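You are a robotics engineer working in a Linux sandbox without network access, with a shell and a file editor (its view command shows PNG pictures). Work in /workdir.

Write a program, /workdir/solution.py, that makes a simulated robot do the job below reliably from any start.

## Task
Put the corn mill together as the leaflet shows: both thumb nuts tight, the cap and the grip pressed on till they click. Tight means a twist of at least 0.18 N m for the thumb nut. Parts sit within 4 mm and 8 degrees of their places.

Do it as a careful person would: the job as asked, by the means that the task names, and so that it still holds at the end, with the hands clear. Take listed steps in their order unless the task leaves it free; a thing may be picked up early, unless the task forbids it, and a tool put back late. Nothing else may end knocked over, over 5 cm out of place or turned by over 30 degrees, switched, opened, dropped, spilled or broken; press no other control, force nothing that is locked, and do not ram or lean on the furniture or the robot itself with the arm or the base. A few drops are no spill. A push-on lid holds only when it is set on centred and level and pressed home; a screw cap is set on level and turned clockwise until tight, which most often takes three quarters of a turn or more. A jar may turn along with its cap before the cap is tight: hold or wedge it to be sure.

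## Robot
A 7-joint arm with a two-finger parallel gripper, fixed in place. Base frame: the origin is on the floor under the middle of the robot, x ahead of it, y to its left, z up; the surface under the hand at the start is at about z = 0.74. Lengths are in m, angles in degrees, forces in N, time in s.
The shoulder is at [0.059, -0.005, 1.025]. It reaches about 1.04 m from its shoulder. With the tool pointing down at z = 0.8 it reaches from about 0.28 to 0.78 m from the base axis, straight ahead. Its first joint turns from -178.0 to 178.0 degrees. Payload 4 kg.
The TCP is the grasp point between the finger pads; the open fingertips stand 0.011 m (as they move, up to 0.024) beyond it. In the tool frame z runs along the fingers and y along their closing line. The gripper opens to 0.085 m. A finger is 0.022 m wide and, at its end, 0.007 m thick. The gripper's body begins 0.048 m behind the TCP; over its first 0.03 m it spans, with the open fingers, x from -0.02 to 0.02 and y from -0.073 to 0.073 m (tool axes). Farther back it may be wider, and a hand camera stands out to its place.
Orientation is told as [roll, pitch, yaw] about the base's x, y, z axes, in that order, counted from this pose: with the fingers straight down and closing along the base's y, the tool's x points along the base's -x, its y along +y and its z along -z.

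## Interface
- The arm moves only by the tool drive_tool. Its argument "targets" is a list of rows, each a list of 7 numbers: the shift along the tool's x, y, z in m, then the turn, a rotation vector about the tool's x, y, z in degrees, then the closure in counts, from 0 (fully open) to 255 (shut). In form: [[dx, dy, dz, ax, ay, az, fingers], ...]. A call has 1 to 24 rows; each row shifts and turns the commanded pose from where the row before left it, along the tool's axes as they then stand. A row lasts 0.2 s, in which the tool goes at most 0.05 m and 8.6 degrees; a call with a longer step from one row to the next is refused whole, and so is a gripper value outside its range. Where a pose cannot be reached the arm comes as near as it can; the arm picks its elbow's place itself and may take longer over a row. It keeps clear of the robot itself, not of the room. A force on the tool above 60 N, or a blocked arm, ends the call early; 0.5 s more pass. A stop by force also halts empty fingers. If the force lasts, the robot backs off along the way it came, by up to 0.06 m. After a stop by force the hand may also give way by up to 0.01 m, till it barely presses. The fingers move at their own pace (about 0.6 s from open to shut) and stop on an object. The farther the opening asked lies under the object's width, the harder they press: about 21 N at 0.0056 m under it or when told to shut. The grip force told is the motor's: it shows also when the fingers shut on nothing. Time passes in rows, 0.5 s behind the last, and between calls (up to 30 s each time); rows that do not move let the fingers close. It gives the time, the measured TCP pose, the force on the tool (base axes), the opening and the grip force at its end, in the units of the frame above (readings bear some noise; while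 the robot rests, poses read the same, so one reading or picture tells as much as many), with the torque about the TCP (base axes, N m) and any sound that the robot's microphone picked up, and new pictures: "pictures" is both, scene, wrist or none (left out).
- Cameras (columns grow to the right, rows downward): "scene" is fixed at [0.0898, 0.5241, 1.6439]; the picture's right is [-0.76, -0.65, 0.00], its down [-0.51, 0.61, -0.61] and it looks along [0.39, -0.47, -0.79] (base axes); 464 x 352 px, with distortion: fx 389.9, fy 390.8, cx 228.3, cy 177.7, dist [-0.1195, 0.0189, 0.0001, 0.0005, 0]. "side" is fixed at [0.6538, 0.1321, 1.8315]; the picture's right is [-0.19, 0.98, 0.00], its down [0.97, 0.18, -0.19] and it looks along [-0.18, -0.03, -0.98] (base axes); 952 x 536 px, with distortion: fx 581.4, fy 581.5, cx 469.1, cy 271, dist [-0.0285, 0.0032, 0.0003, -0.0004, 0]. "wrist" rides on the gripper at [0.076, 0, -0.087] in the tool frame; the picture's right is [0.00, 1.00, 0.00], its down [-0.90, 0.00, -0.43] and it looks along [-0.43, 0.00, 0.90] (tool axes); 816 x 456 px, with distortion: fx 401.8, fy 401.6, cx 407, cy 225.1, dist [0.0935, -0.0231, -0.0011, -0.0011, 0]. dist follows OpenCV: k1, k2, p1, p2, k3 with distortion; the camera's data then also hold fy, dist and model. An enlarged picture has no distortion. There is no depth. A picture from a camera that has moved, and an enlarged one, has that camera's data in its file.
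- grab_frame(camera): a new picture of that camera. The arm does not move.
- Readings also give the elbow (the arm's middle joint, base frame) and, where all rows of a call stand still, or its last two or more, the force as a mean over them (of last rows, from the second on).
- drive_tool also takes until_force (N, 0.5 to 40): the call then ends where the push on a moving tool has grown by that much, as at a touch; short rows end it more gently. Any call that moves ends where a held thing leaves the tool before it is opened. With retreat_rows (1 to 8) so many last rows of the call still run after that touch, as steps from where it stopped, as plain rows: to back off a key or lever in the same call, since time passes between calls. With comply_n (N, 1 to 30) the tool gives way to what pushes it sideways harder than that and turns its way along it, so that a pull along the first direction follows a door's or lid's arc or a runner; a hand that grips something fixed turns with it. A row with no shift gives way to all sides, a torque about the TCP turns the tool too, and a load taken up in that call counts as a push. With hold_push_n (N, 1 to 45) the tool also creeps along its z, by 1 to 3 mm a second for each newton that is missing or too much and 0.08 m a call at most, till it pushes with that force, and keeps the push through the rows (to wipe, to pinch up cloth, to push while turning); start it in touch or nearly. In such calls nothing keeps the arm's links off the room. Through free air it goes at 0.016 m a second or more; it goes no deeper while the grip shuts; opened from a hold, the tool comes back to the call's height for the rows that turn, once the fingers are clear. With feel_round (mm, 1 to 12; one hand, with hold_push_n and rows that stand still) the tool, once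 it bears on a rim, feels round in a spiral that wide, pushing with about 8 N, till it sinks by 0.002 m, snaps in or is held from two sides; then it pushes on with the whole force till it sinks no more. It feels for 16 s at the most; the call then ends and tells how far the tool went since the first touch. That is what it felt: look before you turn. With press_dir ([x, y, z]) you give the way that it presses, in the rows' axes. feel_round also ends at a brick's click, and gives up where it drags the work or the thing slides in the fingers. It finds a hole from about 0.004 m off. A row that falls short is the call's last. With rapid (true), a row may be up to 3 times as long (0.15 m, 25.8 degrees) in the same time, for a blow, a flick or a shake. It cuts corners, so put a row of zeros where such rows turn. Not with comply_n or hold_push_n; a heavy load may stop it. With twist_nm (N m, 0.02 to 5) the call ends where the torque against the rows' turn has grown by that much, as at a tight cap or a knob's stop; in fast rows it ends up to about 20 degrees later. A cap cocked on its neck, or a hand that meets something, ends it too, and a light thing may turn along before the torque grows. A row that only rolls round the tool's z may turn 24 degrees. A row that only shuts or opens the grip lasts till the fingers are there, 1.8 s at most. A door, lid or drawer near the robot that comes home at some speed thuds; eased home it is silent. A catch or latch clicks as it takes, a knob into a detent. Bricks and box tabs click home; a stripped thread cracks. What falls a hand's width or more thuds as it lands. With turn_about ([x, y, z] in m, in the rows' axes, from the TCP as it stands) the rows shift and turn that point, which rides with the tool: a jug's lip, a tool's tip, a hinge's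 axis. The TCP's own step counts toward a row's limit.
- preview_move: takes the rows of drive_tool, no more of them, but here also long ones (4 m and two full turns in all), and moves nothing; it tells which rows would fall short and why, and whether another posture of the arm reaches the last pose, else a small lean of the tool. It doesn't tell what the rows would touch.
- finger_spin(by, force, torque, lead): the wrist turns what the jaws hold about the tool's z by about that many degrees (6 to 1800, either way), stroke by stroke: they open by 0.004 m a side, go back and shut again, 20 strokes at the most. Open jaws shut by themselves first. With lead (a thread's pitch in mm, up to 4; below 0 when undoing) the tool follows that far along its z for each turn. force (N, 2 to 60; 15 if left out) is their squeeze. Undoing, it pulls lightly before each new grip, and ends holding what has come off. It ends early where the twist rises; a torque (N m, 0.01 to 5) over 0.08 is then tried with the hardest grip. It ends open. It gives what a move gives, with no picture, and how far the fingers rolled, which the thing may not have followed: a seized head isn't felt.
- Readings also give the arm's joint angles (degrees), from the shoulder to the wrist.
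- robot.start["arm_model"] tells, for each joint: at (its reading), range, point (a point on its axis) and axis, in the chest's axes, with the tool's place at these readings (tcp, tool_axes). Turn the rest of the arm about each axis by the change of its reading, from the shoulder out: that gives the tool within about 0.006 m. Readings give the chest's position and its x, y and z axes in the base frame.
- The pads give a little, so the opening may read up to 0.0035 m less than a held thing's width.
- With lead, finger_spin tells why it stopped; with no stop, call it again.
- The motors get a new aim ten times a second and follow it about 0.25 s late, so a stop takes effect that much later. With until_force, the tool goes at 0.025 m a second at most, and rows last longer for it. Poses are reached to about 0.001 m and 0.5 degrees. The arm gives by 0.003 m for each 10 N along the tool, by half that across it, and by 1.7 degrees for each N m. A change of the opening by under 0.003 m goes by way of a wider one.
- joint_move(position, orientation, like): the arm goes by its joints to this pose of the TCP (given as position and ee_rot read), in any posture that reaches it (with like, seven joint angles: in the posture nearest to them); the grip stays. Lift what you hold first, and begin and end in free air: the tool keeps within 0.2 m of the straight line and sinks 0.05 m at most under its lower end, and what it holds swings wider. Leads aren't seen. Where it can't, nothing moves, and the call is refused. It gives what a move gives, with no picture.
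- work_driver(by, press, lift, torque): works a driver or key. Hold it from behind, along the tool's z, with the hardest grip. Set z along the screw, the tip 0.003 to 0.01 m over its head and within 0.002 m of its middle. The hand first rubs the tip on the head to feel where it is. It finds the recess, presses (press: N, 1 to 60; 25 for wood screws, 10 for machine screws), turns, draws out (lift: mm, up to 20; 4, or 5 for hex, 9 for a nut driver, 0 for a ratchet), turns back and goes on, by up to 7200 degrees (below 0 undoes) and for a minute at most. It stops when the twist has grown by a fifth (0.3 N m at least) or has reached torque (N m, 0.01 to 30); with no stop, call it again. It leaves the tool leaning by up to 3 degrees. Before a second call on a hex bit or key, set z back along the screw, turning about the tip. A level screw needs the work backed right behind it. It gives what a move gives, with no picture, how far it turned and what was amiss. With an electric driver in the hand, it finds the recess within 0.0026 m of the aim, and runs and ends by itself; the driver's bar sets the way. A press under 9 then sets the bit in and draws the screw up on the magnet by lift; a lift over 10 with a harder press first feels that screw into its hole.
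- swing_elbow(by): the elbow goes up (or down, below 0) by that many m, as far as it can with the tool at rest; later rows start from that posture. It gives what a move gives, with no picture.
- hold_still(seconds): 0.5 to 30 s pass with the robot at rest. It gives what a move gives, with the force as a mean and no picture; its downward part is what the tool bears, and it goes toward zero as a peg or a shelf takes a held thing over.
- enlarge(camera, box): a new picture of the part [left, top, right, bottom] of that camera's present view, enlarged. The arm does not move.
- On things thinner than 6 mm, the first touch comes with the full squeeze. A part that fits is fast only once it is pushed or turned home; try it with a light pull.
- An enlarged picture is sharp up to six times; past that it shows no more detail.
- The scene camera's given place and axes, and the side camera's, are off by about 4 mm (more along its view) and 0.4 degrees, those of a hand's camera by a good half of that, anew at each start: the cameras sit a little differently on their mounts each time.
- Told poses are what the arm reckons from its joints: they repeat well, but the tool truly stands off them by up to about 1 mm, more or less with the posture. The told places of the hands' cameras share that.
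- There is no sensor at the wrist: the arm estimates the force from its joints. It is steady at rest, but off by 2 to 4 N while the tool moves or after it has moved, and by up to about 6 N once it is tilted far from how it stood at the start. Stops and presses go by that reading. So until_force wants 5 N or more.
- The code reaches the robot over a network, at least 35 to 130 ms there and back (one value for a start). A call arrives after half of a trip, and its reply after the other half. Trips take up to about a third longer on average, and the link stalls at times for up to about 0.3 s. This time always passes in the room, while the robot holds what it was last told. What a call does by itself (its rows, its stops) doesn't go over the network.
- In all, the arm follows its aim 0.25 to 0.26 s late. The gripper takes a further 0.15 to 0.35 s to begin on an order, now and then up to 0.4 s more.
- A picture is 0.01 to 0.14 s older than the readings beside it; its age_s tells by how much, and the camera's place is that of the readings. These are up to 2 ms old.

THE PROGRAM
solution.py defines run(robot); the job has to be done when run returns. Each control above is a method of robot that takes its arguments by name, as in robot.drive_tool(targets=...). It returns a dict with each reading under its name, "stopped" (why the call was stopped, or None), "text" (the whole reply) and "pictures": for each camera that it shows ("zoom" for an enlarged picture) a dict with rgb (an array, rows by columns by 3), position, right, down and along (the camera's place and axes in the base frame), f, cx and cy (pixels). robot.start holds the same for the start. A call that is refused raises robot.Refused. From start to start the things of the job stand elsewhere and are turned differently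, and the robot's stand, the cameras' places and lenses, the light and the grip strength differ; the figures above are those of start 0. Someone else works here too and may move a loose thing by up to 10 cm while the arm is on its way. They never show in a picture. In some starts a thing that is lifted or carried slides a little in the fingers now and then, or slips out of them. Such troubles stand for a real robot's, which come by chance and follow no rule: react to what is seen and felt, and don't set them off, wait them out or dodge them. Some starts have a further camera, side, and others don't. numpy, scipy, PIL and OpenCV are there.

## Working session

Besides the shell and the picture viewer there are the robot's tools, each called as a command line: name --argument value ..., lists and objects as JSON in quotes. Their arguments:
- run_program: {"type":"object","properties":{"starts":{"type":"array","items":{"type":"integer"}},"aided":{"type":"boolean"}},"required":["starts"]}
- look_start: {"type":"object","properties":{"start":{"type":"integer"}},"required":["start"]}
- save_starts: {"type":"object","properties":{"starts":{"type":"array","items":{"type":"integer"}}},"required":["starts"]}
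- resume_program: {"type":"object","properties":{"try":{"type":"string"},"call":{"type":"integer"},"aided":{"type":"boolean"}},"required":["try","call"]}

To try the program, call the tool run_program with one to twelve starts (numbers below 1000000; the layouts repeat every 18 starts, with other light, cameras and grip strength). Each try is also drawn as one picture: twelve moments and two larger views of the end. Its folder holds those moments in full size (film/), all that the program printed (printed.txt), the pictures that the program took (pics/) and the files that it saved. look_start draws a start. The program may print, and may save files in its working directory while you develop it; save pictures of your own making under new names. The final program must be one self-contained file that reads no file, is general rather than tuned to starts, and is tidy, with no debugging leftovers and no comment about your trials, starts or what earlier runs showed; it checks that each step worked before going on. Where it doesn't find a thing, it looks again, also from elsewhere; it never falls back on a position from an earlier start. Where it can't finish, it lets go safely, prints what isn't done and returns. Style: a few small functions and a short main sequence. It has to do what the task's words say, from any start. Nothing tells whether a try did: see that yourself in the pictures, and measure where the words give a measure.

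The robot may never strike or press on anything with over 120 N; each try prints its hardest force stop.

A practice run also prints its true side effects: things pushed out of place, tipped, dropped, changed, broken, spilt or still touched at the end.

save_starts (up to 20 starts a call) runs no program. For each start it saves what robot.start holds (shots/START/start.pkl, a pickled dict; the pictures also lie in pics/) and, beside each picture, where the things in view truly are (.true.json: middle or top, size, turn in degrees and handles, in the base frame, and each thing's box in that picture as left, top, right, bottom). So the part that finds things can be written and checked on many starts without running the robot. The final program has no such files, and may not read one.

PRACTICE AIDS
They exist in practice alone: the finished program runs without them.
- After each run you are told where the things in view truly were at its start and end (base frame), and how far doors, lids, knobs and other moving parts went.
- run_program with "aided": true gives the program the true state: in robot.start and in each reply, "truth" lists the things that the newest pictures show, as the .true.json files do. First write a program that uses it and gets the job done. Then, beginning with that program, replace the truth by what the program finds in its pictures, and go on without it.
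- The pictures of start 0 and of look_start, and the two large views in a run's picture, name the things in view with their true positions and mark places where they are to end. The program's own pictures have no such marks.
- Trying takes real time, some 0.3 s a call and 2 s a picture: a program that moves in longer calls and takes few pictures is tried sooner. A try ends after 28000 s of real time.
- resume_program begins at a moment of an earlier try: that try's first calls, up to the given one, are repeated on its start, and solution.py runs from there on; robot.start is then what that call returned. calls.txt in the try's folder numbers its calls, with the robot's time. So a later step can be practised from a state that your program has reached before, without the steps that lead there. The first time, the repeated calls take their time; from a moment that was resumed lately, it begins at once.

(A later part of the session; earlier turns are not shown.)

```bash
cd /workdir && cat src/40_arm.py src/50_bench.py
```

```text
# ---------------------------------------------------------------- the arm

DOWN = np.diag([-1.0, 1.0, -1.0])


class Trouble(Exception):
    """A step did not work as planned."""


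def blend(a, b, share):
    turned = cv2.Rodrigues(share * rotvec(a[:3, :3].T @ b[:3, :3]))[0]
    return pose(a[:3, 3] + share * (b[:3, 3] - a[:3, 3]), a[:3, :3] @ turned)


def line(a, b, step, degrees=8.0):
    count = int(max(np.linalg.norm(b[:3, 3] - a[:3, 3]) / step, angle_of(inverse(a) @ b) / degrees)) + 1
    return [blend(a, b, (i + 1) / count) for i in range(count)]


def backed(T, by):
    return shifted(T, -by * T[:3, 2])


class Arm:
    """Moves the tool; aim is the commanded pose, which the rows of a call build on."""

    def __init__(self, robot):
        self.robot, self.reading, self.opening, self.clicked = robot, robot.start, OPEN, False
        self.aim = self.pose
        model = robot.start["arm_model"]
        points = np.array([*model["point"], model["tcp"]]) + robot.start["chest position"]
        self.shoulder = np.r_[points[0, :2], points[1, 2]]
        self.upper, self.fore, self.wrist = (np.linalg.norm(points[i + 2] - points[i]) for i in (1, 3, 5))

    @property
    def pose(self):
        return pose(self.reading["position"], Rotation.from_euler("xyz", self.reading["ee_rot"], True).as_matrix() @ DOWN)

    @property
    def width(self):
        return self.reading["width"] / MM

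    def joints(self, T):
        """The six angles of the elbow-up posture for a tool pose, and how far (m) the wrist is stretched."""
        span = T[:3, 3] - self.wrist * T[:3, 2] - self.shoulder
        length = np.linalg.norm(span)
        elbow = np.arccos(np.clip((length ** 2 - self.upper ** 2 - self.fore ** 2) / (2 * self.upper * self.fore), -1, 1))
        lift = np.arccos(span[2] / length) - np.arctan2(self.fore * np.sin(elbow), self.upper + self.fore * np.cos(elbow))
        R = (turn(Z, heading(span)) @ turn(Y, np.degrees(lift + elbow))).T @ T[:3, :3]
        wrist = np.arctan2(R[1, 2], R[0, 2]), np.arccos(np.clip(R[2, 2], -1, 1)), np.arctan2(-R[2, 1], R[2, 0])
        return np.r_[heading(span), np.degrees([lift, elbow, *wrist])], length

    def tool_at(self, q):
        upper = turn(Z, q[0]) @ turn(Y, q[1])
        fore = upper @ turn(Y, q[2])
        R = fore @ turn(Z, q[3]) @ turn(Y, q[4]) @ turn(Z, q[5] + 180)
        return pose(self.shoulder + self.upper * upper[:, 2] + self.fore * fore[:, 2] + self.wrist * R[:, 2], R)

    def strain(self, T):
        """Zero for a pose in easy reach, one and more for a pose out of reach."""
        q, length = self.joints(T)
        return max(0, (length - self.upper - self.fore + 0.04) / 0.034, (q[2] - 128) / 12, (abs(q[3]) - 60) / 40,
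                   (q[4] - 102) / 11, (30 - q[4]) / 15, (abs(q[5]) - 135) / 25)

    def call(self, control, **arguments):
        """Calls one of the robot's controls and keeps its readings. Returns why it was stopped, or None."""
        try:
            self.reading = getattr(self.robot, control)(**arguments)
        except self.robot.Refused as refusal:
            raise Trouble(f"{control} was refused: {refusal}") from refusal
        self.clicked |= "snap" in str(self.reading.get("heard"))
        return self.reading["stopped"]

    def drive(self, path, **options):
        """Follows poses one row apart. Returns whether a touch ended that early."""
        counts = int(np.clip(round(3 * (OPEN - self.opening)), 0, 255))
        for i in range(0, len(path), 24):
            poses = [self.aim, *path[i:i + 24]]
            steps = [inverse(a) @ b for a, b in zip(poses, poses[1:])]
            rows = [[*d[:3, 3].tolist(), *np.degrees(rotvec(d[:3, :3])).tolist(), counts] for d in steps]
            stopped = self.call("drive_tool", targets=rows, **options)
            self.aim = poses[-1]
            if stopped:
                self.resume(poses)
                if "as much as was asked" not in stopped:
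                    raise Trouble(f"the arm was stopped: {stopped}")
                return True
        return False

    def resume(self, poses):
        """Sets the aim after a call that ended somewhere along these poses."""
        here = self.pose
        nearest = min(poses, key=lambda T: np.linalg.norm(T[:3, 3] - here[:3, 3]) + angle_of(inverse(T) @ here) * MM)
        self.aim = pose(here[:3, 3], (nearest if angle_of(inverse(nearest) @ here) < 1.5 else here)[:3, :3])

    def follow(self, path, **options):
        """A move through free air."""
        self.drive(path, **options)
        off = inverse(self.aim) @ self.pose
        if np.linalg.norm(off[:3, 3]) > 1.5 * MM or angle_of(off) > 1:
            self.resume([self.aim])

    def move(self, T, step=0.04):
        self.follow(line(self.aim, T, step))

    def settle(self, T, point=np.zeros(3), within=0.3 * MM):
        """Brings a point of the tool to where the pose T has it, against the play of the joints."""
        for _ in range(5):
            error = apply(T, point) - apply(self.pose, point)
            if np.linalg.norm(error) < within:
                break
            self.drive(line(self.aim, shifted(self.aim, error), 0.02))

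    def feel(self, T, force=6, step=2 * MM):
        """Moves to T, unless a push of this force stops it twice in one place or with a click. Returns whether so."""
        for _ in range(6):
            before = self.pose[:3, 3]
            if not self.drive(line(self.aim, T, step, 2), until_force=force):
                return False
            if np.linalg.norm(self.pose[:3, 3] - before) < 1.2 * MM or self.clicked:
                break
        return True

    def feel_round(self, way):
        """Pushes a held thing that bears on a rim along a way, while feeling round for the opening."""
        self.call("drive_tool", targets=[[0, 0, 0, 0, 0, 0, 255]] * 3, hold_push_n=8, feel_round=3,
                  press_dir=(way @ self.aim[:3, :3]).tolist())
        self.resume([self.aim])

    def fingers(self, opening):
        self.opening = opening
        self.drive([self.aim])

    def unroll(self):
        """Rolls the last joint back to the middle of its range."""
        angle = self.reading["joint angles"][6]
        self.follow([self.aim @ pose(R=turn(Z, a)) for a in np.linspace(0, angle, int(abs(angle) / 20) + 2)[1:]])

    def twisted(self):
        """Whether the arm has left the elbow-up posture that the planning counts on."""
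        angles, q = self.reading["joint angles"], self.joints(self.pose)[0]
        return abs(angles[2]) > 60 or abs(angles[6] + q[5]) > 90 or angles[3] < 0 or angles[5] < 0

    def lift_elbow(self):
        """Swings the elbow back up if it has drifted to a side."""
        for _ in range(3):
            if 28 < abs(self.reading["joint angles"][2]) < 120 and self.reading["joint angles"][3] > 20:
                self.call("swing_elbow", by=0.3)

    def unwind(self, T):
        """Goes by the joints to this pose, in the elbow-up posture."""
        q = self.joints(T)[0]
        angles = Rotation.from_matrix(T[:3, :3] @ DOWN).as_euler("xyz", True)
        self.call("joint_move", position=T[:3, 3].tolist(), orientation=angles.tolist(),
                  like=[float(a) for a in (q[0], q[1], 0, q[2], -q[3], q[4], -q[5])])
        self.aim = T
        self.resume([T])

    def sweep(self, stops, step, degrees):
        """Poses through the stops, between which every joint turns the short and steady way."""
        path, marks = [], np.linspace(0, 1, 41)
        for a, b in zip(stops, stops[1:]):
            qa, qb = self.joints(a)[0], self.joints(b)[0]
            fine = [self.tool_at(qa + s * (qb - qa)) for s in marks]
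            rows = np.cumsum([0] + [max(np.linalg.norm((p - q)[:3, 3]) / step, angle_of(inverse(p) @ q) / degrees, 1e-9)
                                    for p, q in zip(fine, fine[1:])])
            shares = np.interp(np.linspace(0, rows[-1], int(rows[-1]) + 2)[1:-1], rows, marks)
            path += [self.tool_at(qa + s * (qb - qa)) for s in shares] + [b]
        return path


# ---------------------------------------------------------------- the bench: what stands where, and ways round it

HOVER = 0.02
Plan = collections.namedtuple("Plan", "cost grasp start spare goal")


def slant_cost(tools, roll=90):
    """What it costs to have the tool slant in these poses; its closing line may be roll degrees off level."""
    tilt = np.degrees(np.arccos(np.clip(-tools[..., 2, 2], -1, 1)))
    allowed = (tilt < 62) & (np.abs(tools[..., 2, 1]) <= np.sin(np.radians(roll)))
    return np.where(allowed, (tilt / 40) ** 2 + (tilt / 55) ** 4, np.inf)


class Bench:
    def __init__(self, robot):
        self.robot, self.arm, self.mount, self.lens = robot, Arm(robot), Mount(), robot.start["pictures"]["wrist"]
        self.mill, self.parts = Thing("mill", BODY, "grey", 180), mill_parts()
        self.leaflet, self.boards = Thing("leaflet", LEAFLET, "grey"), [Thing("board", BOARD, "wood", 90) for _ in "ab"]
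        self.leaflet.rests, self.napkin = tipped(X, -30), Thing("napkin", None, "red")
        self.tower = Thing("tower", TOWER, "grey")
        self.scenery, self.footing = [self.leaflet, self.napkin, self.tower, *self.boards], []
        self.held, self.hold, self.grasp, self.refused, self.bumps = None, None, None, [], []

    def loose(self):
        return [part for part in self.parts if not part.mounted]

    def shift_mill(self, T):
        for part in self.parts:
            if part.mounted:
                part.T = T @ inverse(self.mill.T) @ part.T
        self.mill.T = T

    def standing(self, *without):
        return [t for t in [self.mill, *self.parts, *self.scenery]
                if t.T is not None and t is not self.held and t not in without]

    def others(self, *without):
        return [(t.shape, t.T) for t in self.standing(*without)]

    def gap(self, shape, T, limit, without=(), table=True):
        """How near (m) a posed shape comes to the table and the things on it, up to the limit."""
        back = inverse(T)
        gap = min(limit, apply(T, shape.hull)[:, 2].min() - TABLE) if table else limit
        things = self.standing(*without)
        reach = shape.distance(apply(back, np.array([t.middle for t in things]))) if things else []
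        for thing, distance in zip(things, reach):
            if distance < thing.shape.radius + gap:
                gap = thing.shape.gap_to(apply(inverse(thing.T) @ T, shape.cloud), gap) if thing in self.scenery \
                    else shape.gap_to(apply(back @ thing.T, thing.shape.cloud), gap)
        return gap

    def passes(self, path, margin, floor=TABLE):
        """Whether the hand and its load keep the margin from everything, and stay over the floor level."""
        widths = {round(self.arm.width)} | (set() if self.held else {round(self.arm.opening)})
        bodies = [(hand(w), np.eye(4)) for w in widths] + ([(self.held.shape, self.hold)] if self.held else [])
        return all(self.arm.strain(T) < 1.35 and apply(T @ offset, shape.hull)[:, 2].min() > floor
                   and self.gap(shape, T @ offset, margin) >= margin for T in path for shape, offset in bodies)

    def raised(self, T, level):
        """The pose lifted toward a level as far as the joints allow, and drawn in as far as the reach asks."""
        arm, inward = self.arm, unit((self.arm.shoulder - T[:3, 3]) * [1, 1, 0])
        for height in np.linspace(max(level - T[2, 3], 0), 0, 9):
            lifted = shifted(T, height * Z)
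            while arm.joints(lifted)[1] > arm.upper + arm.fore - 0.012:
                lifted = shifted(lifted, 0.005 * inward)
            if arm.strain(lifted) < 1.2:
                break
        return lifted

    def routes(self, start, end):
        """Lists of poses in the air to sweep through, the lowest and most direct first."""
        def drawn_in(T, level):
            yaw = heading(swing(T[:3, 2], -Z) @ T[:3, 1]) - 90
            spot = self.arm.shoulder * [1, 1, 0] + 0.45 * unit((T[:3, 3] - self.arm.shoulder) * [1, 1, 0])
            return pose(spot + level * Z, turn(Z, yaw) @ DOWN)

        for detour in (False, True):
            for level in np.arange(min(start[2, 3], end[2, 3]), 1.25, 0.025):
                a, b = self.raised(start, level), self.raised(end, level)
                yield [a, drawn_in(a, level), drawn_in(b, level), b] if detour else [a, b]

    def way_to(self, T):
        """The stops of the best free route to a pose."""
        start = self.arm.aim
        for margin, floor in ((0.02, 0.035 if self.held else 0.1), (0.006, 0.02)):
            for stops in self.routes(start, T):
                slanted = [p for a, b in ((stops[0], start), (stops[-1], T)) for p in line(a, b, 0.02)[:-1]
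                           if np.linalg.norm((a - b)[:2, 3]) > 0.012]
                if self.passes(self.arm.sweep(stops, 0.025, 10), margin, TABLE + floor) and self.passes(slanted, 3 * MM):
                    return stops
        raise Trouble("no free way for the hand")

    def travel(self, T, opening=None):
        """Goes to a pose in free air, over whatever stands between; the fingers take a new opening on the way."""
        arm, start, before = self.arm, self.arm.aim, self.arm.opening
        arm.opening = after = before if opening is None else opening
        far = np.linalg.norm(T[:3, 3] - start[:3, 3]) > 0.1 or angle_of(inverse(start) @ T) > 20
        if not far and self.passes(line(start, T, 0.01, 4)[:-1], 3 * MM):
            return arm.move(T)
        stops = self.way_to(T)
        arm.lift_elbow()
        path = line(start, stops[0], 0.04)
        if after != before:
            arm.opening = before
            arm.follow(path)
            arm.opening, path = after, []
        path += [stops[0]] + arm.sweep(stops, *((0.04, 8) if self.held else (0.09, 18))) + [stops[-1]]
        arm.follow(path + line(stops[-1], T, 0.04), **({} if self.held else {"rapid": True}))
        arm.lift_elbow()

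    def picture(self, points=None, margin=0.01):
        """A new picture from the hand, enlarged on the points."""
        box = [0, 0, *self.lens["rgb"].shape[1::-1]]
        if points is not None:
            local = apply(inverse(self.arm.pose @ CAMERA), points)
            pixels = local[:, :2] / local[:, 2:] * self.lens["f"] + [self.lens["cx"], self.lens["cy"]]
            rim = margin * self.lens["f"] / local[:, 2].min()
            size = np.array(box[2:])
            low, high = np.clip(pixels.min(0) - rim, 0, size), np.clip(pixels.max(0) + rim, 0, size)
            half = size / 2 * np.clip(((high - low) / size).max(), 0.2, 1)
            middle = np.clip((low + high) / 2, half, size - half)
            box = [int(v) for v in (*(middle - half), *(middle + half))]
        view = View(self.robot.enlarge(camera="wrist", box=box)["pictures"]["zoom"], self.mount)
        view.tool = pose(self.arm.pose[:3, 3], view.told[:3, :3] @ CAMERA[:3, :3].T)
        view.told = view.tool @ CAMERA
        view.covers = [(hand(round(self.arm.width)), view.tool)]
        return view

    # ------------------------------------------------------------ choosing grasps

    def pose_cost(self, T):
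        strain = self.arm.strain(T) if slant_cost(T) < np.inf else 1
        return 1.5 * strain ** 2 + slant_cost(T) if strain < 1 else np.inf

    def bump_cost(self, T):
        """The cost of a pose like one in which a grasp has failed before."""
        return 2.5 * sum(np.linalg.norm(T[:3, 3] - B[:3, 3]) < 0.02 and angle_of(inverse(T) @ B) < 25 for B in self.bumps)

    def room_cost(self, thing, T, width, ways, spare):
        """The cost of the hand's nearness to things while it holds at T, and opens by spare mm a side."""
        wide, gap = min(round(width + 2 * spare), 85), 6 * MM
        for shape, at in [(hand(wide), T), (hand(round(width)), T)] + [(hand(wide), shifted(T, w)) for w in ways]:
            gap = self.gap(shape, at, gap, [thing], table=False)
            low = apply(at, shape.hull)[:, 2].min() - TABLE
            if min(gap, low) < 1.2 * MM:
                return np.inf
        return 2 * (1 - gap / (6 * MM)) ** 2

    def best(self, thing, width, tools, ways, spares, bound):
        """The cheapest of the tool poses at which to hold a thing: (cost, its index, spare)."""
        choice, costs = (bound, None, None), slant_cost(tools, thing.roll)
        for i in np.flatnonzero(costs < bound):
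            costs[i] = self.pose_cost(tools[i]) + self.bump_cost(tools[i])
        for i, (spare, extra) in itertools.product(np.argsort(costs), spares):
            if costs[i] + extra < choice[0]:
                path = ways(tools[i])
                if all(self.arm.strain(shifted(tools[i], w)) < 1 for w in path):
                    cost = costs[i] + extra + self.room_cost(thing, tools[i], width, path, spare)
                    choice = min(choice, (cost, i, spare), key=lambda c: c[0])
        return choice

    def best_place(self, thing, grasp, goals, entry, bound=np.inf):
        """The cheapest of the goals for a thing held by this grasp: (cost, goal or None)."""
        def ways(T):
            return [-s * T[:3, 2] for s in (0.015, 0.04)] + [(entry + HOVER * Z) * s for s in (0.15, 0.3, 0.6, 1)]

        cost, index, _ = self.best(thing, grasp.width, np.reshape(goals, (-1, 4, 4)) @ grasp.T, ways, [(2.5, 0)], bound)
        return cost, None if index is None else goals[index]

    def plan(self, thing, goals, entry=0 * Z, lean=180, bound=14):
        """The cheapest way to take a thing to one of the goals, or None."""
        def ways(T):
            return [-s * T[:3, 2] for s in (0.012, 0.03, 0.06)] + [0.02 * Z]

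        choice, starts, goals = None, np.array(thing.alike(thing.T)), np.reshape(goals, (-1, 4, 4))
        for grasp in thing.grasps:
            spent = grasp.cost + slant_cost(goals @ grasp.T, thing.roll).min(initial=np.inf)
            if spent < bound and abs(grasp.lean) <= lean and grasp.misses(thing.shape, 3.5):
                spares = [(7, 0)] * grasp.misses(thing.shape, 7) + [(3.5, 0.6)]
                taking, index, spare = self.best(thing, grasp.width, starts @ grasp.take, ways, spares, bound - spent)
                if index is not None:
                    putting, goal = self.best_place(thing, grasp, goals, entry, bound - grasp.cost - taking)
                    if goal is not None:
                        bound = grasp.cost + taking + putting
                        choice = Plan(bound, grasp, starts[index], spare, goal)
        return choice
```

```bash
cd /workdir && cat src/55_look.py
```

```text
# ---------------------------------------------------------------- finding things

FLAT = spread([4, 4, 0.2], [0.05, 0.05, 3])
FREE = spread([4, 4, 3], [7, 7, 4])

# Rounds of pictures from above: azimuths, and the camera's distance from the shoulder and its height.
ROUNDS = [((35, 15, -5, -25, -45, -65), 0.49, 1.30), ((-75, -55, -35, -15, 5, 25, 45), 0.36, 1.27),
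          ((40, 12, -16, -44, -72), 0.62, 1.20)]


def level_under(bench, points):
    level = np.full(len(points), TABLE)
    for board in bench.boards:
        if board.T is not None:
            over = (np.abs(apply(inverse(board.T), points)[:, :2]) < BOARD.high[:2] - MM).all(1)
            level[over] = TABLE + BOARD.high[2]
    return level


def levels_near(bench, spot, reach=0.012):
    return np.unique(level_under(bench, spot + reach * np.array([turn(Z, a) @ X for a in range(0, 360, 30)])))


def leanings(bench, thing, T):
    """The poses in which a thing near T may lean on the edge of a board."""
    found, middle = [], apply(T, thing.shape.middle)
    for side in (side for board in bench.boards if board.T is not None for side in board.alike(board.T)):
        out, along, _ = (apply(inverse(side) @ T, thing.shape.hull) - BOARD.high * X).T
        if out.min() < 8 * MM and out.max() > -4 * MM and np.abs(along).min() < BOARD.high[1]:
            for angle in (6, 15, 24) if thing.shape.radius > 0.04 else (15, 30, 45):
                leaned = pose(middle, turn(side[:3, 1], angle)) @ shifted(T, -middle)
                points = apply(leaned, thing.shape.cloud)
                found.append(shifted(leaned, Z * (level_under(bench, points) - points[:, 2]).max()))
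    return found


def showing(thing, T, views):
    """The three nearest of the views that show a thing at T."""
    views = [v for v in views if v.shows(apply(T, thing.shape.hull[::5])).mean() > 0.4]
    return sorted(views, key=lambda v: np.linalg.norm(v.T[:3, 3] - T[:3, 3]))[:3]


def refit(bench, thing, T, views):
    """Fits a thing near T to pictures from above: (pose, score)."""
    views = showing(thing, T, views)
    return fit(thing.shape, T, views, FLAT, (4, 2, 1), bench.others(thing, *bench.boards)) if views else (T, 0)


def likeliest(bench, survey, thing):
    """The pose that the survey suggests for a thing, or None."""
    loose, found = thing in bench.parts, []
    taken = [(b.middle, 0.2) for b in bench.boards if b.T is not None and thing in bench.boards]
    for rest, level in itertools.product(range(len(thing.rests)), (0, BOARD.high[2]) if loose else (0,)):
        for score, T in survey.proposals(thing, rest, TABLE + level, 10):
            middle = apply(T, thing.shape.middle)
            if loose:
                score -= 0.1 * (rest > 0) + 2 * max(np.linalg.norm(middle - bench.mill.middle) - 0.5, 0)
                score -= 0.15 * (np.abs(levels_near(bench, middle) - TABLE - level).min() > MM)
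            if all(np.linalg.norm(spot - middle) > room for spot, room in taken + thing.misses):
                found.append((score, T))
    found.sort(key=lambda c: -c[0])
    best = (0.8 if loose else 1.0, None)
    for score, T in (c for c in found[:7] if c[0] > found[0][0] - 0.3):
        T, matched = refit(bench, thing, T, survey.views)
        best = max(best, (score + matched, T), key=lambda c: c[0])
    return best[1]


def locate(bench, views):
    """Gives a rough pose to each thing that has none; what is known hides its place from the rest."""
    survey, hiding = Survey(views), []
    order = sorted(bench.parts, key=lambda p: (p.T is None, p.name == "spindle", -p.shape.radius))
    for thing in [bench.leaflet, bench.mill, bench.napkin, *bench.boards, *order]:
        if thing.T is None:
            survey.cover(hiding)
            hiding = []
            if thing is bench.napkin:
                thing.shape, thing.T = survey.napkin()
            else:
                thing.T = likeliest(bench, survey, thing)
        if thing is bench.mill and thing.T is None:
            return
        if thing.T is not None and thing not in bench.boards:
            hiding.append((thing.shape, thing.T))


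def guesses(bench, thing, T, middle):
    """The poses in which a thing may lie that was seen from afar, turned about as in T, with its middle there."""
    if thing.shape.radius < 0.04:
        turns = [turn(Z, a) @ R for R in thing.rests for a in range(0, 360, 360 if abs(R[2, 2]) > 0.99 else 30)]
    else:
        turns = [T[:3, :3], turn(Z, 180) @ T[:3, :3]][:1 + (thing.period == 360)]
    flat = [thing.resting(R, middle, level) for level in levels_near(bench, middle) for R in turns]
    leaning = [T for start in flat[:1 + (thing.period == 360)] for T in leanings(bench, thing, start)]
    return [*flat, *leaning, pose(middle - T[:3, :3] @ thing.shape.middle, T[:3, :3])]


def best_fit(bench, thing, starts, views):
    """The best of the fits from these poses: (pose, score). Things that float or sink into others score less."""
    others = bench.others(thing, *bench.boards)
    vague = [t for t in bench.standing(*bench.boards) if not t.score or t is thing]
    twins = [p.middle for p in bench.standing(*vague) if p.shape is thing.shape]

    def judged(start, reaches):
        T, matched = fit(thing.shape, start, views, FREE, reaches, others)
        taken = any(np.linalg.norm(apply(T, thing.shape.middle) - twin) < 0.01 for twin in twins)
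        return T, matched - 40 * max(abs(bench.gap(thing.shape, T, 0.02, vague)) - 2 * MM, 0) - taken

    rough = sorted((judged(T, (4, 2.5, 1.2)) for T in starts), key=lambda c: -c[1])
    T, score = max((judged(T, (2, 1, 0.6, 0.4)) for T, _ in rough[:3]), key=lambda c: c[1])
    up = T[:3, :3] @ min((R[2] for R in thing.rests), key=lambda up: between(T[:3, :3] @ up, Z))
    if between(up, Z) < 4:
        middle, bottom = apply(T, thing.shape.middle), apply(T, thing.shape.hull)[:, 2].min()
        level = min(levels_near(bench, middle), key=lambda z: abs(z - bottom))
        flat, matched = fit(thing.shape, thing.resting(swing(up, Z) @ T[:3, :3], middle, level), views, FLAT,
                            (1.5, 0.7, 0.4), others)
        if matched > score - 0.04:
            return flat, matched
    return T, score


def look_at(bench, points, distance, wish, margin=0.025):
    """A picture of the points from that distance; wish gives the cost of the camera's orientation."""
    arm, middle, choices = bench.arm, (points.min(0) + points.max(0)) / 2, []
    for slant, azimuth in [(0, 0), *itertools.product((22, 42), range(0, 360, 30))]:
        for roll in range(0, 360, 30):
            R = turn(Z, azimuth) @ turn(Y, slant) @ turn(Z, roll) @ DOWN
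            T = pose(middle - distance * R[:, 2], R) @ inverse(CAMERA)
            choices.append((bench.pose_cost(T) + angle_of(inverse(arm.aim) @ T) / 120 + wish(R), T))
    for cost, T in sorted(choices, key=lambda c: c[0]):
        if cost < np.inf and bench.passes([T], 0.03, TABLE + 0.145):
            bench.travel(T)
            return bench.picture(points, margin)
    raise Trouble("no place to look from")


def two_looks(bench, part, T, distance=0.33):
    """Two pictures of a part at T, from sides on which little hides it."""
    points, others = apply(T, part.shape.hull), bench.others(part, *bench.scenery)
    spots = apply(T, part.shape.cloud[::len(part.shape.cloud) // 40])

    @functools.cache
    def hidden(along):
        eye = points.mean(0) - distance * np.array(along)
        return np.any([shape.hides(apply(inverse(at), spots), apply(inverse(at), eye)) for shape, at in others], 0).mean()

    def look(wish):
        return look_at(bench, points, distance, lambda R: wish(R[:, 2]) + 4 * hidden(tuple(R[:, 2].round(3))))

    first = look(lambda along: abs(between(along, -Z) - 22) / 50)
    return [first, look(lambda along: max(0, 40 - between(along, first.T[:3, 2])) / 10)]


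def inspect(bench, part):
    """Looks closely at a roughly found part; it may turn out to be its like, or nothing."""
    rough, middle, views = part.T, part.middle, two_looks(bench, part, part.T)
    kinds = {p.shape: p for p in [*bench.loose(), part] if p is part or p.tint == part.tint == "brass" and not p.score}
    part.T = None
    (T, score), found = max(((best_fit(bench, p, guesses(bench, p, rough, middle), views), p) for p in kinds.values()),
                            key=lambda c: c[0][1])
    if score < part.good + 0.1:
        starts = Heap(part, middle, views, bench.others(part)).guesses(0.03)
        (T, score), found = max(((T, score), found), (best_fit(bench, part, starts, views), part), key=lambda c: c[0][1])
    note(bench, f"inspect {part.name}: {found.name} {score:.2f} at {T[:3, 3].round(3)} tilt {tilt_of(T):.0f}")
    if score < found.good:
        part.misses.append((middle, 0.02))
    else:
        part.T, found.T, found.score = found.T, T, score
        bench.footing.append(T[:3, 3])


def rummage(bench, part, middle):
    """Looks from all sides for a part that may have fallen on or against something near a spot, or into its place."""
    middle, home = np.r_[middle[:2], TABLE + 0.08], bench.mill.T @ part.home
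    points = middle + np.array(list(itertools.product((-0.13, 0.13), (-0.13, 0.13), (-0.08, 0.08))))
    views = [look_at(bench, points, 0.38, lambda R: between(R[:, 2], turn(Z, azimuth) @ [0.6, 0, -1]) / 15)
             for azimuth in (-110, -30, 30, 110)]
    starts = Heap(part, middle, views, bench.others(part)).guesses(0.15)
    T, score = best_fit(bench, part, starts + [shifted(home, height * MM * Z) for height in (0, 6, 17)], views)
    note(bench, f"rummage {part.name} {score:.2f} at {((inverse(bench.mill.T) @ T)[:3, 3] / MM).round()} tilt {tilt_of(T):.0f}", (part, middle, views))
    if score > 0.6 * part.good:
        part.T = T
        inspect(bench, part)


def openness(bench, T, views):
    """Above zero if the drawer's opening shows where it would with the mill at T, below zero if a wall does."""
    contrasts = []
    for view in views:
        reds = []
        for xs in ((-20, -10, 0, 10, 20), (-55, -45, -38, 38, 45, 55)):
            points = apply(T, np.array([(x, -60.5, z) for x in xs for z in range(18, 44, 4)]) * MM)
            seen = view.shows(points, [(BODY, T), *bench.others(bench.mill)])
            if seen.mean() > 0.4 and between(view.T[:3, 3] - points[0], -T[:3, 1]) < 78:
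                reds.append(np.median(sample(view.rgb, view.project(points[seen])[0])[:, 0]) + 8.0)
        if len(reds) == 2:
            contrasts.append(np.log(reds[1] / reds[0]) - 0.3)
    return np.median(contrasts) if contrasts else 0


def inspect_mill(bench):
    """Finds the mill's exact pose and its front from three sides, and corrects the camera's mount on the way."""
    mill, views = bench.mill, []
    for way in ((0, -1, -1), (0, 0, -1), (0, 1, -1)):
        def wish(R):
            return between(R[:, 2], mill.T[:3, :3] @ way) / 15 + sum(
                max(0, 80 - between(R[:, 0], v.T[:3, 0])) / 40 for v in views)
        views.append(look_at(bench, apply(mill.T, BODY.hull), 0.36, wish, 0.015))
    for yaw in (0, 7, -7, 14, -14):
        T, score = fit(BODY, mill.T @ pose(R=turn(Z, yaw)), views, FLAT, (5, 3, 1.5, 0.7), bench.others(mill))
        if score > 0.45:
            break
    if score > 0.3:
        T, score = fit(BODY, T, views, FLAT, (3, 1.5, 0.7, 0.4), bench.others(mill), learn=True)
    fronts = [(openness(bench, side, views), side) for side in mill.alike(T)]
    note(bench, f"mill {score:.2f} at {T[:3, 3].round(4)} {heading(T[:3, 0]):.1f} {[round(f[0], 2) for f in fronts]}")
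    if score < 0.4 or not (bench.parts[0].mounted or abs(fronts[0][0] - fronts[1][0]) > 0.1):
        raise Trouble("the mill does not show clearly")
    bench.shift_mill(T if bench.parts[0].mounted else max(fronts, key=lambda f: f[0])[1])
    mill.score = score


def go_overhead(bench, azimuth, distance, height):
    """Lifts the hand and takes it over the table for a picture, open and in the arm's usual posture."""
    arm, R = bench.arm, turn(Z, azimuth) @ turn(Y, -7) @ turn(Z, 90) @ DOWN
    T = pose(arm.shoulder * [1, 1, 0] + turn(Z, azimuth) @ [distance, 0, height], R) @ inverse(CAMERA)
    if arm.aim[2, 3] < 1.1:
        arm.move(bench.raised(arm.aim, 1.12))
    if arm.opening < OPEN:
        arm.fingers(OPEN)
    try:
        arm.unwind(T)
    except Trouble:
        arm.unroll()
        bench.travel(T)


def forget_moved(bench, views):
    """Drops the poses of the things that the views do not show in their places."""
    for thing in bench.standing(bench.leaflet, bench.napkin, *(p for p in bench.parts if p.mounted)):
        T, matched = refit(bench, thing, thing.T, views)
        if showing(thing, T, views) and (matched < 0.3 or np.linalg.norm(T[:3, 3] - thing.T[:3, 3]) > 5 * MM):
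            note(bench, f"forgetting {thing.name} {matched:.2f}")
            thing.T = thing.score = None


def search(bench, wanted):
    """Looks over the table, round after round, till the mill and the wanted parts are found."""
    views, before = [], bench.mill.T
    for part in bench.parts:
        part.misses = []
    for azimuths, distance, height in ROUNDS:
        for azimuth in azimuths:
            go_overhead(bench, azimuth, distance, height)
            views.append(bench.picture())
        if len(views) == len(azimuths):
            forget_moved(bench, views)
        for _ in range(2):
            locate(bench, views)
            if bench.mill.T is None:
                break
            if not bench.mill.score:
                if before is not None:
                    now, bench.mill.T = bench.mill.T, before
                    bench.shift_mill(min(bench.mill.alike(now), key=lambda T: angle_of(inverse(before) @ T)))
                inspect_mill(bench)
            while rough := [p for p in bench.loose() if p.T is not None and not p.score]:
                inspect(bench, min(rough, key=lambda p: np.linalg.norm(p.middle - bench.arm.aim[:3, 3])))
            if all(part.score for part in wanted):
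                return
        for part in wanted[:1] if bench.mill.score else ():
            aside = part.fell is not None and np.linalg.norm((part.fell - bench.mill.middle)[:2]) > 0.1
            for spot in [part.fell] * bool(aside) + [bench.mill.middle]:
                if not part.score:
                    rummage(bench, part, spot)
        if all(part.score for part in wanted):
            return
    missing = [t.name for t in (bench.mill, *wanted) if not t.score]
    if not bench.mill.score or not wanted[0].score:
        raise Trouble(f"not found: {', '.join(missing)}")


def unwind(bench):
    go_overhead(bench, ROUNDS[0][0][0], *ROUNDS[0][1:])


def calibrate(bench):
    """Corrects the camera's mount by how it sees the finger pads."""
    unwind(bench)
    view = bench.picture()
    view.covers = []
    fit(pads(bench.arm.width), view.tool, [view], spread(0.01, 0.01), (4, 3, 2, 1, 0.5, 0.4), learn=True)
```

```bash
cd /workdir && cat src/60_handle.py
```

```text
# ---------------------------------------------------------------- taking and putting

def forget(thing):
    thing.T, thing.score, thing.mounted = None, None, False


def pick_up(bench, part, plan):
    """Takes a part as planned, after a last look at it. Returns the plan's goal."""
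    arm, grasp, part.T = bench.arm, plan.grasp, plan.start
    depth = fingertip(grasp.width) * MM - apply(inverse(grasp.take), part.shape.hull)[:, 2].min()
    bench.travel(bench.raised(backed(part.T @ grasp.take, max(0.06, depth + 0.012)), 0),
                 min(grasp.width + 2 * plan.spare, OPEN))
    view = bench.picture(apply(part.T, part.shape.hull), 0.02)
    T, matched = fit(part.shape, part.T, [view], spread([3, 3, 0.3], [0.3, 0.3, 3]), others=bench.others(part))
    note(bench, f"pick {part.name} cost {plan.cost:.1f} lean {grasp.lean} seen {matched:.2f}/{part.score:.2f} {((T - part.T)[:3, 3] / MM).round(1)}")
    if matched < 0.55 * part.score:
        forget(part)
        raise Trouble(f"the {part.name} is not where it was")
    part.T, tool = T, T @ grasp.take
    bench.bumps.append(tool)
    for T in (backed(tool, 0.022), tool):
        if arm.feel(T, 8, 5 * MM) and np.linalg.norm(arm.pose[:3, 3] - tool[:3, 3]) > 2.5 * MM:
            forget(part)
            raise Trouble(f"the fingers met something on their way to the {part.name}")
        arm.settle(T, within=0.5 * MM)
    arm.fingers(0)
    bench.grasp = grasp
    if not holding(bench) or arm.width > grasp.width + 2.5:
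        note(bench, f" width {arm.width:.1f}")
        forget(part)
        raise Trouble(f"the fingers did not shut on the {part.name} as they should")
    bench.held, bench.hold = part, inverse(grasp.T)
    arm.move(shifted(arm.aim, 0.02 * Z), 0.01)
    bench.bumps.pop()
    return plan.goal


def holding(bench):
    return bench.arm.width > max(0.7 * bench.grasp.width - 1.5, 1.5) and bench.arm.reading["grip_force"] > 8


def check_hold(bench, view):
    """Finds how the part lies in the fingers, also if it has slid or turned in them."""
    part, pinch = bench.held, view.tool @ pose((fingertip(bench.arm.width) - 6) * MM * Z)
    expected, others = view.tool @ bench.hold, bench.others()

    def tried(start, loose, reaches):
        return fit(part.shape, start, [view], loose, reaches, others, view.tool[:3, :3],
                   pivot=apply(inverse(start), pinch[:3, 3]))

    if not holding(bench):
        raise Trouble(f"the {part.name} has left the fingers")
    T, matched = tried(expected, spread([1.2, 0.3, 0.7], [0.3, 1.5, 0.3]), (2, 1, 0.5, 0.3))
    first = better = matched
    if matched < max(0.8 * part.score, 0.56):
        loose = spread([3, 0.3, 3], [4, 6, 1])
        starts = [pinch @ pose(np.array([x, 0, z]) * MM, turn(Y, a)) @ inverse(pinch) @ expected
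                  for x in (-6, 0, 6) for z in np.arange(-2, 0.5 * part.shape.high[2] / MM + 12, 6)
                  for a in (-20, -8, 0, 8, 20)]
        rough = sorted((tried(start, loose, (3, 1.5)) for start in starts), key=lambda c: -c[1])
        slid, better = max((tried(start, loose, (1.5, 0.7, 0.4)) for start, _ in rough[:8]), key=lambda c: c[1])
        if better > 1.25 * matched + 0.04:
            T, matched = slid, better
    change = inverse(view.tool) @ T @ inverse(bench.hold)
    note(bench, f" hold {first:.2f} {better:.2f} w {bench.arm.width:.1f} {(change[:3, 3] / MM).round(1)} {np.degrees(rotvec(change[:3, :3])).round(1)}")
    if matched > 0.3:
        bench.hold = inverse(view.tool) @ T


def hover(bench, goal, entry):
    """Holds the part clear of its goal, and sees how it lies in the fingers. Returns the picture of both."""
    part = bench.held
    bench.travel(shifted(goal, entry + HOVER * Z) @ inverse(bench.hold))
    view = bench.picture(np.vstack([apply(T, part.shape.hull) for T in (bench.arm.pose @ bench.hold, goal)]), 0.025)
    check_hold(bench, view)
    view.covers.append((part.shape, view.tool @ bench.hold))
    return view


def present_grasp(bench):
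    return Grasp(inverse(bench.hold), bench.grasp.width, 0, 0)


def insist_on_grasp(bench, goal, entry):
    """Objects to a part that has slid so far in the fingers that the hand cannot take it to its goal."""
    slip = bench.grasp.T @ bench.hold
    degrees, aside = (7, 7 * MM) if bench.held.shape.radius > 0.035 else (4, 2.5 * MM)
    slid = max(tilt_of(slip) / degrees, np.linalg.norm(slip[:2, 3]) / aside)
    if slid > 2 or slid > 1 and bench.best_place(bench.held, present_grasp(bench), [goal], entry)[1] is None:
        raise Trouble(f"the {bench.held.name} has slid in the fingers")


def aim_at(bench, goal, base, view):
    """The goal on a base, as the base's place in the picture has it."""
    loose = spread([1.2, 1.2, 0.2], [0.05, 0.05, 0.3 if base is bench.mill else 3])
    T, matched = fit(base.shape, base.T, [view], loose, (2, 1, 0.5, 0.3), bench.others(base))
    note(bench, f" base {matched:.2f} {((T - base.T)[:3, 3] / MM).round(1)}")
    if matched < 0.3:
        bench.mill.score = None
        raise Trouble(f"the {base.name} is not where it was")
    return T @ inverse(base.T) @ goal


def lower(bench, goal, heights, up=Z, beyond=7 * MM):
    """Lowers the held part till it rests, taking aim anew over each height. Returns how far over the goal it is."""
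    arm, tool = bench.arm, goal @ inverse(bench.hold)
    for height in heights:
        if arm.feel(shifted(tool, (height + 4 * MM) * up), step=5 * MM):
            break
        arm.settle(shifted(tool, (height + 4 * MM) * up), bench.hold[:3, 3])
    else:
        arm.feel(shifted(tool, -beyond * up))
    note(bench, f" down {(((arm.pose @ bench.hold) - goal)[:3, 3] / MM).round(1)}")
    return height_over(bench, goal, up)


def height_over(bench, goal, up=Z):
    if not holding(bench):
        raise Trouble(f"the {bench.held.name} has left the fingers")
    return (bench.arm.pose @ bench.hold - goal)[:3, 3] @ up


def let_go(bench):
    arm, part = bench.arm, bench.held
    part.T, bench.held = arm.pose @ bench.hold, None
    arm.fingers(min(bench.grasp.width + 6, OPEN))
    arm.feel(backed(arm.aim, 0.02), 12, 5 * MM)
    arm.move(bench.raised(backed(arm.aim, 0.045), 0), 0.02)


def put_down(bench, goal):
    """Sets the held part on the table at the goal, and looks how it came to rest."""
    part = bench.held
    hover(bench, goal, 0 * Z)
    if abs(lower(bench, goal, [0.002], beyond=0.02)) > 0.017:
        bench.refused.append((PILLAR, pose(goal[:3, 3])))
        raise Trouble(f"the {part.name} found no level place")
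    let_go(bench)
    view = bench.picture(apply(goal, part.shape.hull), 0.02)
    part.T, matched = fit(part.shape, goal, [view], FLAT, others=bench.others(part))
    note(bench, f" put {matched:.2f} {((part.T - goal)[:3, 3] / MM).round(1)}")
    if matched < 0.8 * part.score or tilt_of(goal) > 10:
        part.score = None
        inspect(bench, part)


def in_the_way(shape, T, zones, margin):
    return any(zone.gap_to(apply(inverse(place) @ T, shape.cloud), margin) < margin for zone, place in zones)


def free_spots(bench, part, zones):
    """Spots on the table in easy reach, outside the zones; the roomiest and handiest come first."""
    known = np.vstack([apply(t.T, t.shape.hull) for t in bench.standing()] + bench.footing)
    table, spots = cv2.boxPoints(cv2.minAreaRect(np.float32(known[:, :2]))), []
    for reach, azimuth in itertools.product(np.arange(0.34, 0.65, 0.02), range(-85, 60, 3)):
        spot = bench.arm.shoulder * [1, 1, 0] + turn(Z, azimuth) @ [reach, 0, TABLE]
        if cv2.pointPolygonTest(table, tuple(spot[:2]), True) > 0 and len(levels_near(bench, spot, 0.025)) == 1:
            room = min([bench.gap(PILLAR, pose(spot), 0.09, [part, *bench.boards], False)] +
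                       [0.03 + zone.gap_to(apply(inverse(T), spot + PILLAR.cloud), 1) for zone, T in zones])
            if room > 0.042:
                spots.append((2 * abs(reach - 0.48) + 0.4 * np.linalg.norm(spot - part.middle) - 6 * room, spot))
    return [spot for _, spot in sorted(spots, key=lambda c: c[0])]


def free_places(bench, part, zones, rest=np.eye(3)):
    """Poses in which a part rests level and clear of everything, on a few spots."""
    def fits(T):
        points = apply(T, part.shape.hull)
        rim = np.vstack([points + 0.008 * way for way in (X, -X, Y, -Y)])
        return np.ptp(level_under(bench, rim)) == 0 and not in_the_way(part.shape, T, zones, 0.014) \
            and bench.gap(part.shape, T, 0.03, [part, *bench.boards], False) >= 0.03

    places, used = [], []
    for spot in free_spots(bench, part, zones):
        if len(used) < 4 and all(np.linalg.norm(spot - other) > 0.07 for other in used):
            turned = (part.resting(turn(Z, yaw) @ rest, spot, levels_near(bench, spot)[0]) for yaw in range(0, 360, 30))
            if found := list(filter(fits, turned)):
                places += found
                used.append(spot)
    return places


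def leading_on(bench, part, places, *onward):
    """The best few of the places from which a part can go on; onward holds the terms of that plan."""
    now, found = part.T, []
    for part.T in places:
        if len(found) < 8 and (plan := bench.plan(part, *onward)):
            found.append((plan.cost, shifted(part.T, 2 * MM * Z)))
    part.T = now
    return [T for _, T in sorted(found, key=lambda c: c[0])[:4]]


def way_up(bench, part, zones, onward):
    """The plan that stands a part upright on a free place, or else brings it a step nearer to that."""
    places = free_places(bench, part, zones)
    if onward and tilt_of(part.T) < 3:
        places = leading_on(bench, part, places, *onward) or places
    plan = bench.plan(part, places)
    if plan or tilt_of(part.T) < 45:
        return plan
    places += [T for R in part.rocks for T in free_places(bench, part, zones, R)]
    lying = min(part.rests, key=lambda R: between(R[2], part.T[2, :3]))
    for rests in (part.rests[1:], [lying], []):
        if plan := bench.plan(part, places):
            return plan
        places = [T for R in rests for T in leading_on(bench, part, free_places(bench, part, zones, R), places)]


def set_aside(bench, part, zones=(), onward=()):
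    """Stands a part upright on a free place, or lays it halfway there, or moves a neighbour that hems it in."""
    zones = [*zones, *bench.refused, *drawer_way(bench, bench.mill.T)]
    if plan := way_up(bench, part, zones, onward):
        return put_down(bench, pick_up(bench, part, plan))
    gaps = [(p.shape.distance(apply(inverse(p.T), part.middle)), p) for p in bench.loose() if p.score and p is not part]
    for gap, neighbour in sorted(gaps, key=lambda c: c[0]):
        around = Shape([rod(part.shape.radius / MM + 80, -50, 100)]), pose(part.middle)
        if gap < part.shape.radius + 0.08 and (
                plan := bench.plan(neighbour, free_places(bench, neighbour, [*zones, around]))):
            return put_down(bench, pick_up(bench, neighbour, plan))
    raise Trouble(f"no way to take hold of the {part.name}")


def fetch(bench, part, goals, entry):
    """Takes a part so that it can go to one of the goals, by way of a free place if it lies badly. Returns that goal."""
    for dearest in (6, 8, 8, 8, 8, 8):
        if not part.score:
            search(bench, [part])
        if plan := bench.plan(part, goals, entry, part.lean, dearest):
            return pick_up(bench, part, plan)
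        set_aside(bench, part, onward=(goals, entry, part.lean, 8))
    raise Trouble(f"no grasp takes the {part.name} to its place")


def recover(bench):
    """Gets the hand empty and clear of everything after a trouble."""
    arm, part = bench.arm, bench.held
    if part and holding(bench):
        arm.move(bench.raised(arm.aim, arm.aim[2, 3] + 0.04), 0.01)
        grasp, zones = present_grasp(bench), bench.refused + drawer_way(bench, bench.mill.T)
        goals = (bench.best_place(part, grasp, free_places(bench, part, zones, rest), 0 * Z)[1] for rest in part.rests)
        put_down(bench, next((goal for goal in goals if goal is not None), part.T))
    else:
        if part:
            forget(part)
            part.fell = apply(arm.pose @ bench.hold, part.shape.middle)
        bench.held = None
        arm.fingers(min(max(arm.width + 6, arm.opening), OPEN))
        arm.feel(backed(arm.aim, 0.02), 12, 5 * MM)
    arm.move(bench.raised(arm.aim, 1.06))
```

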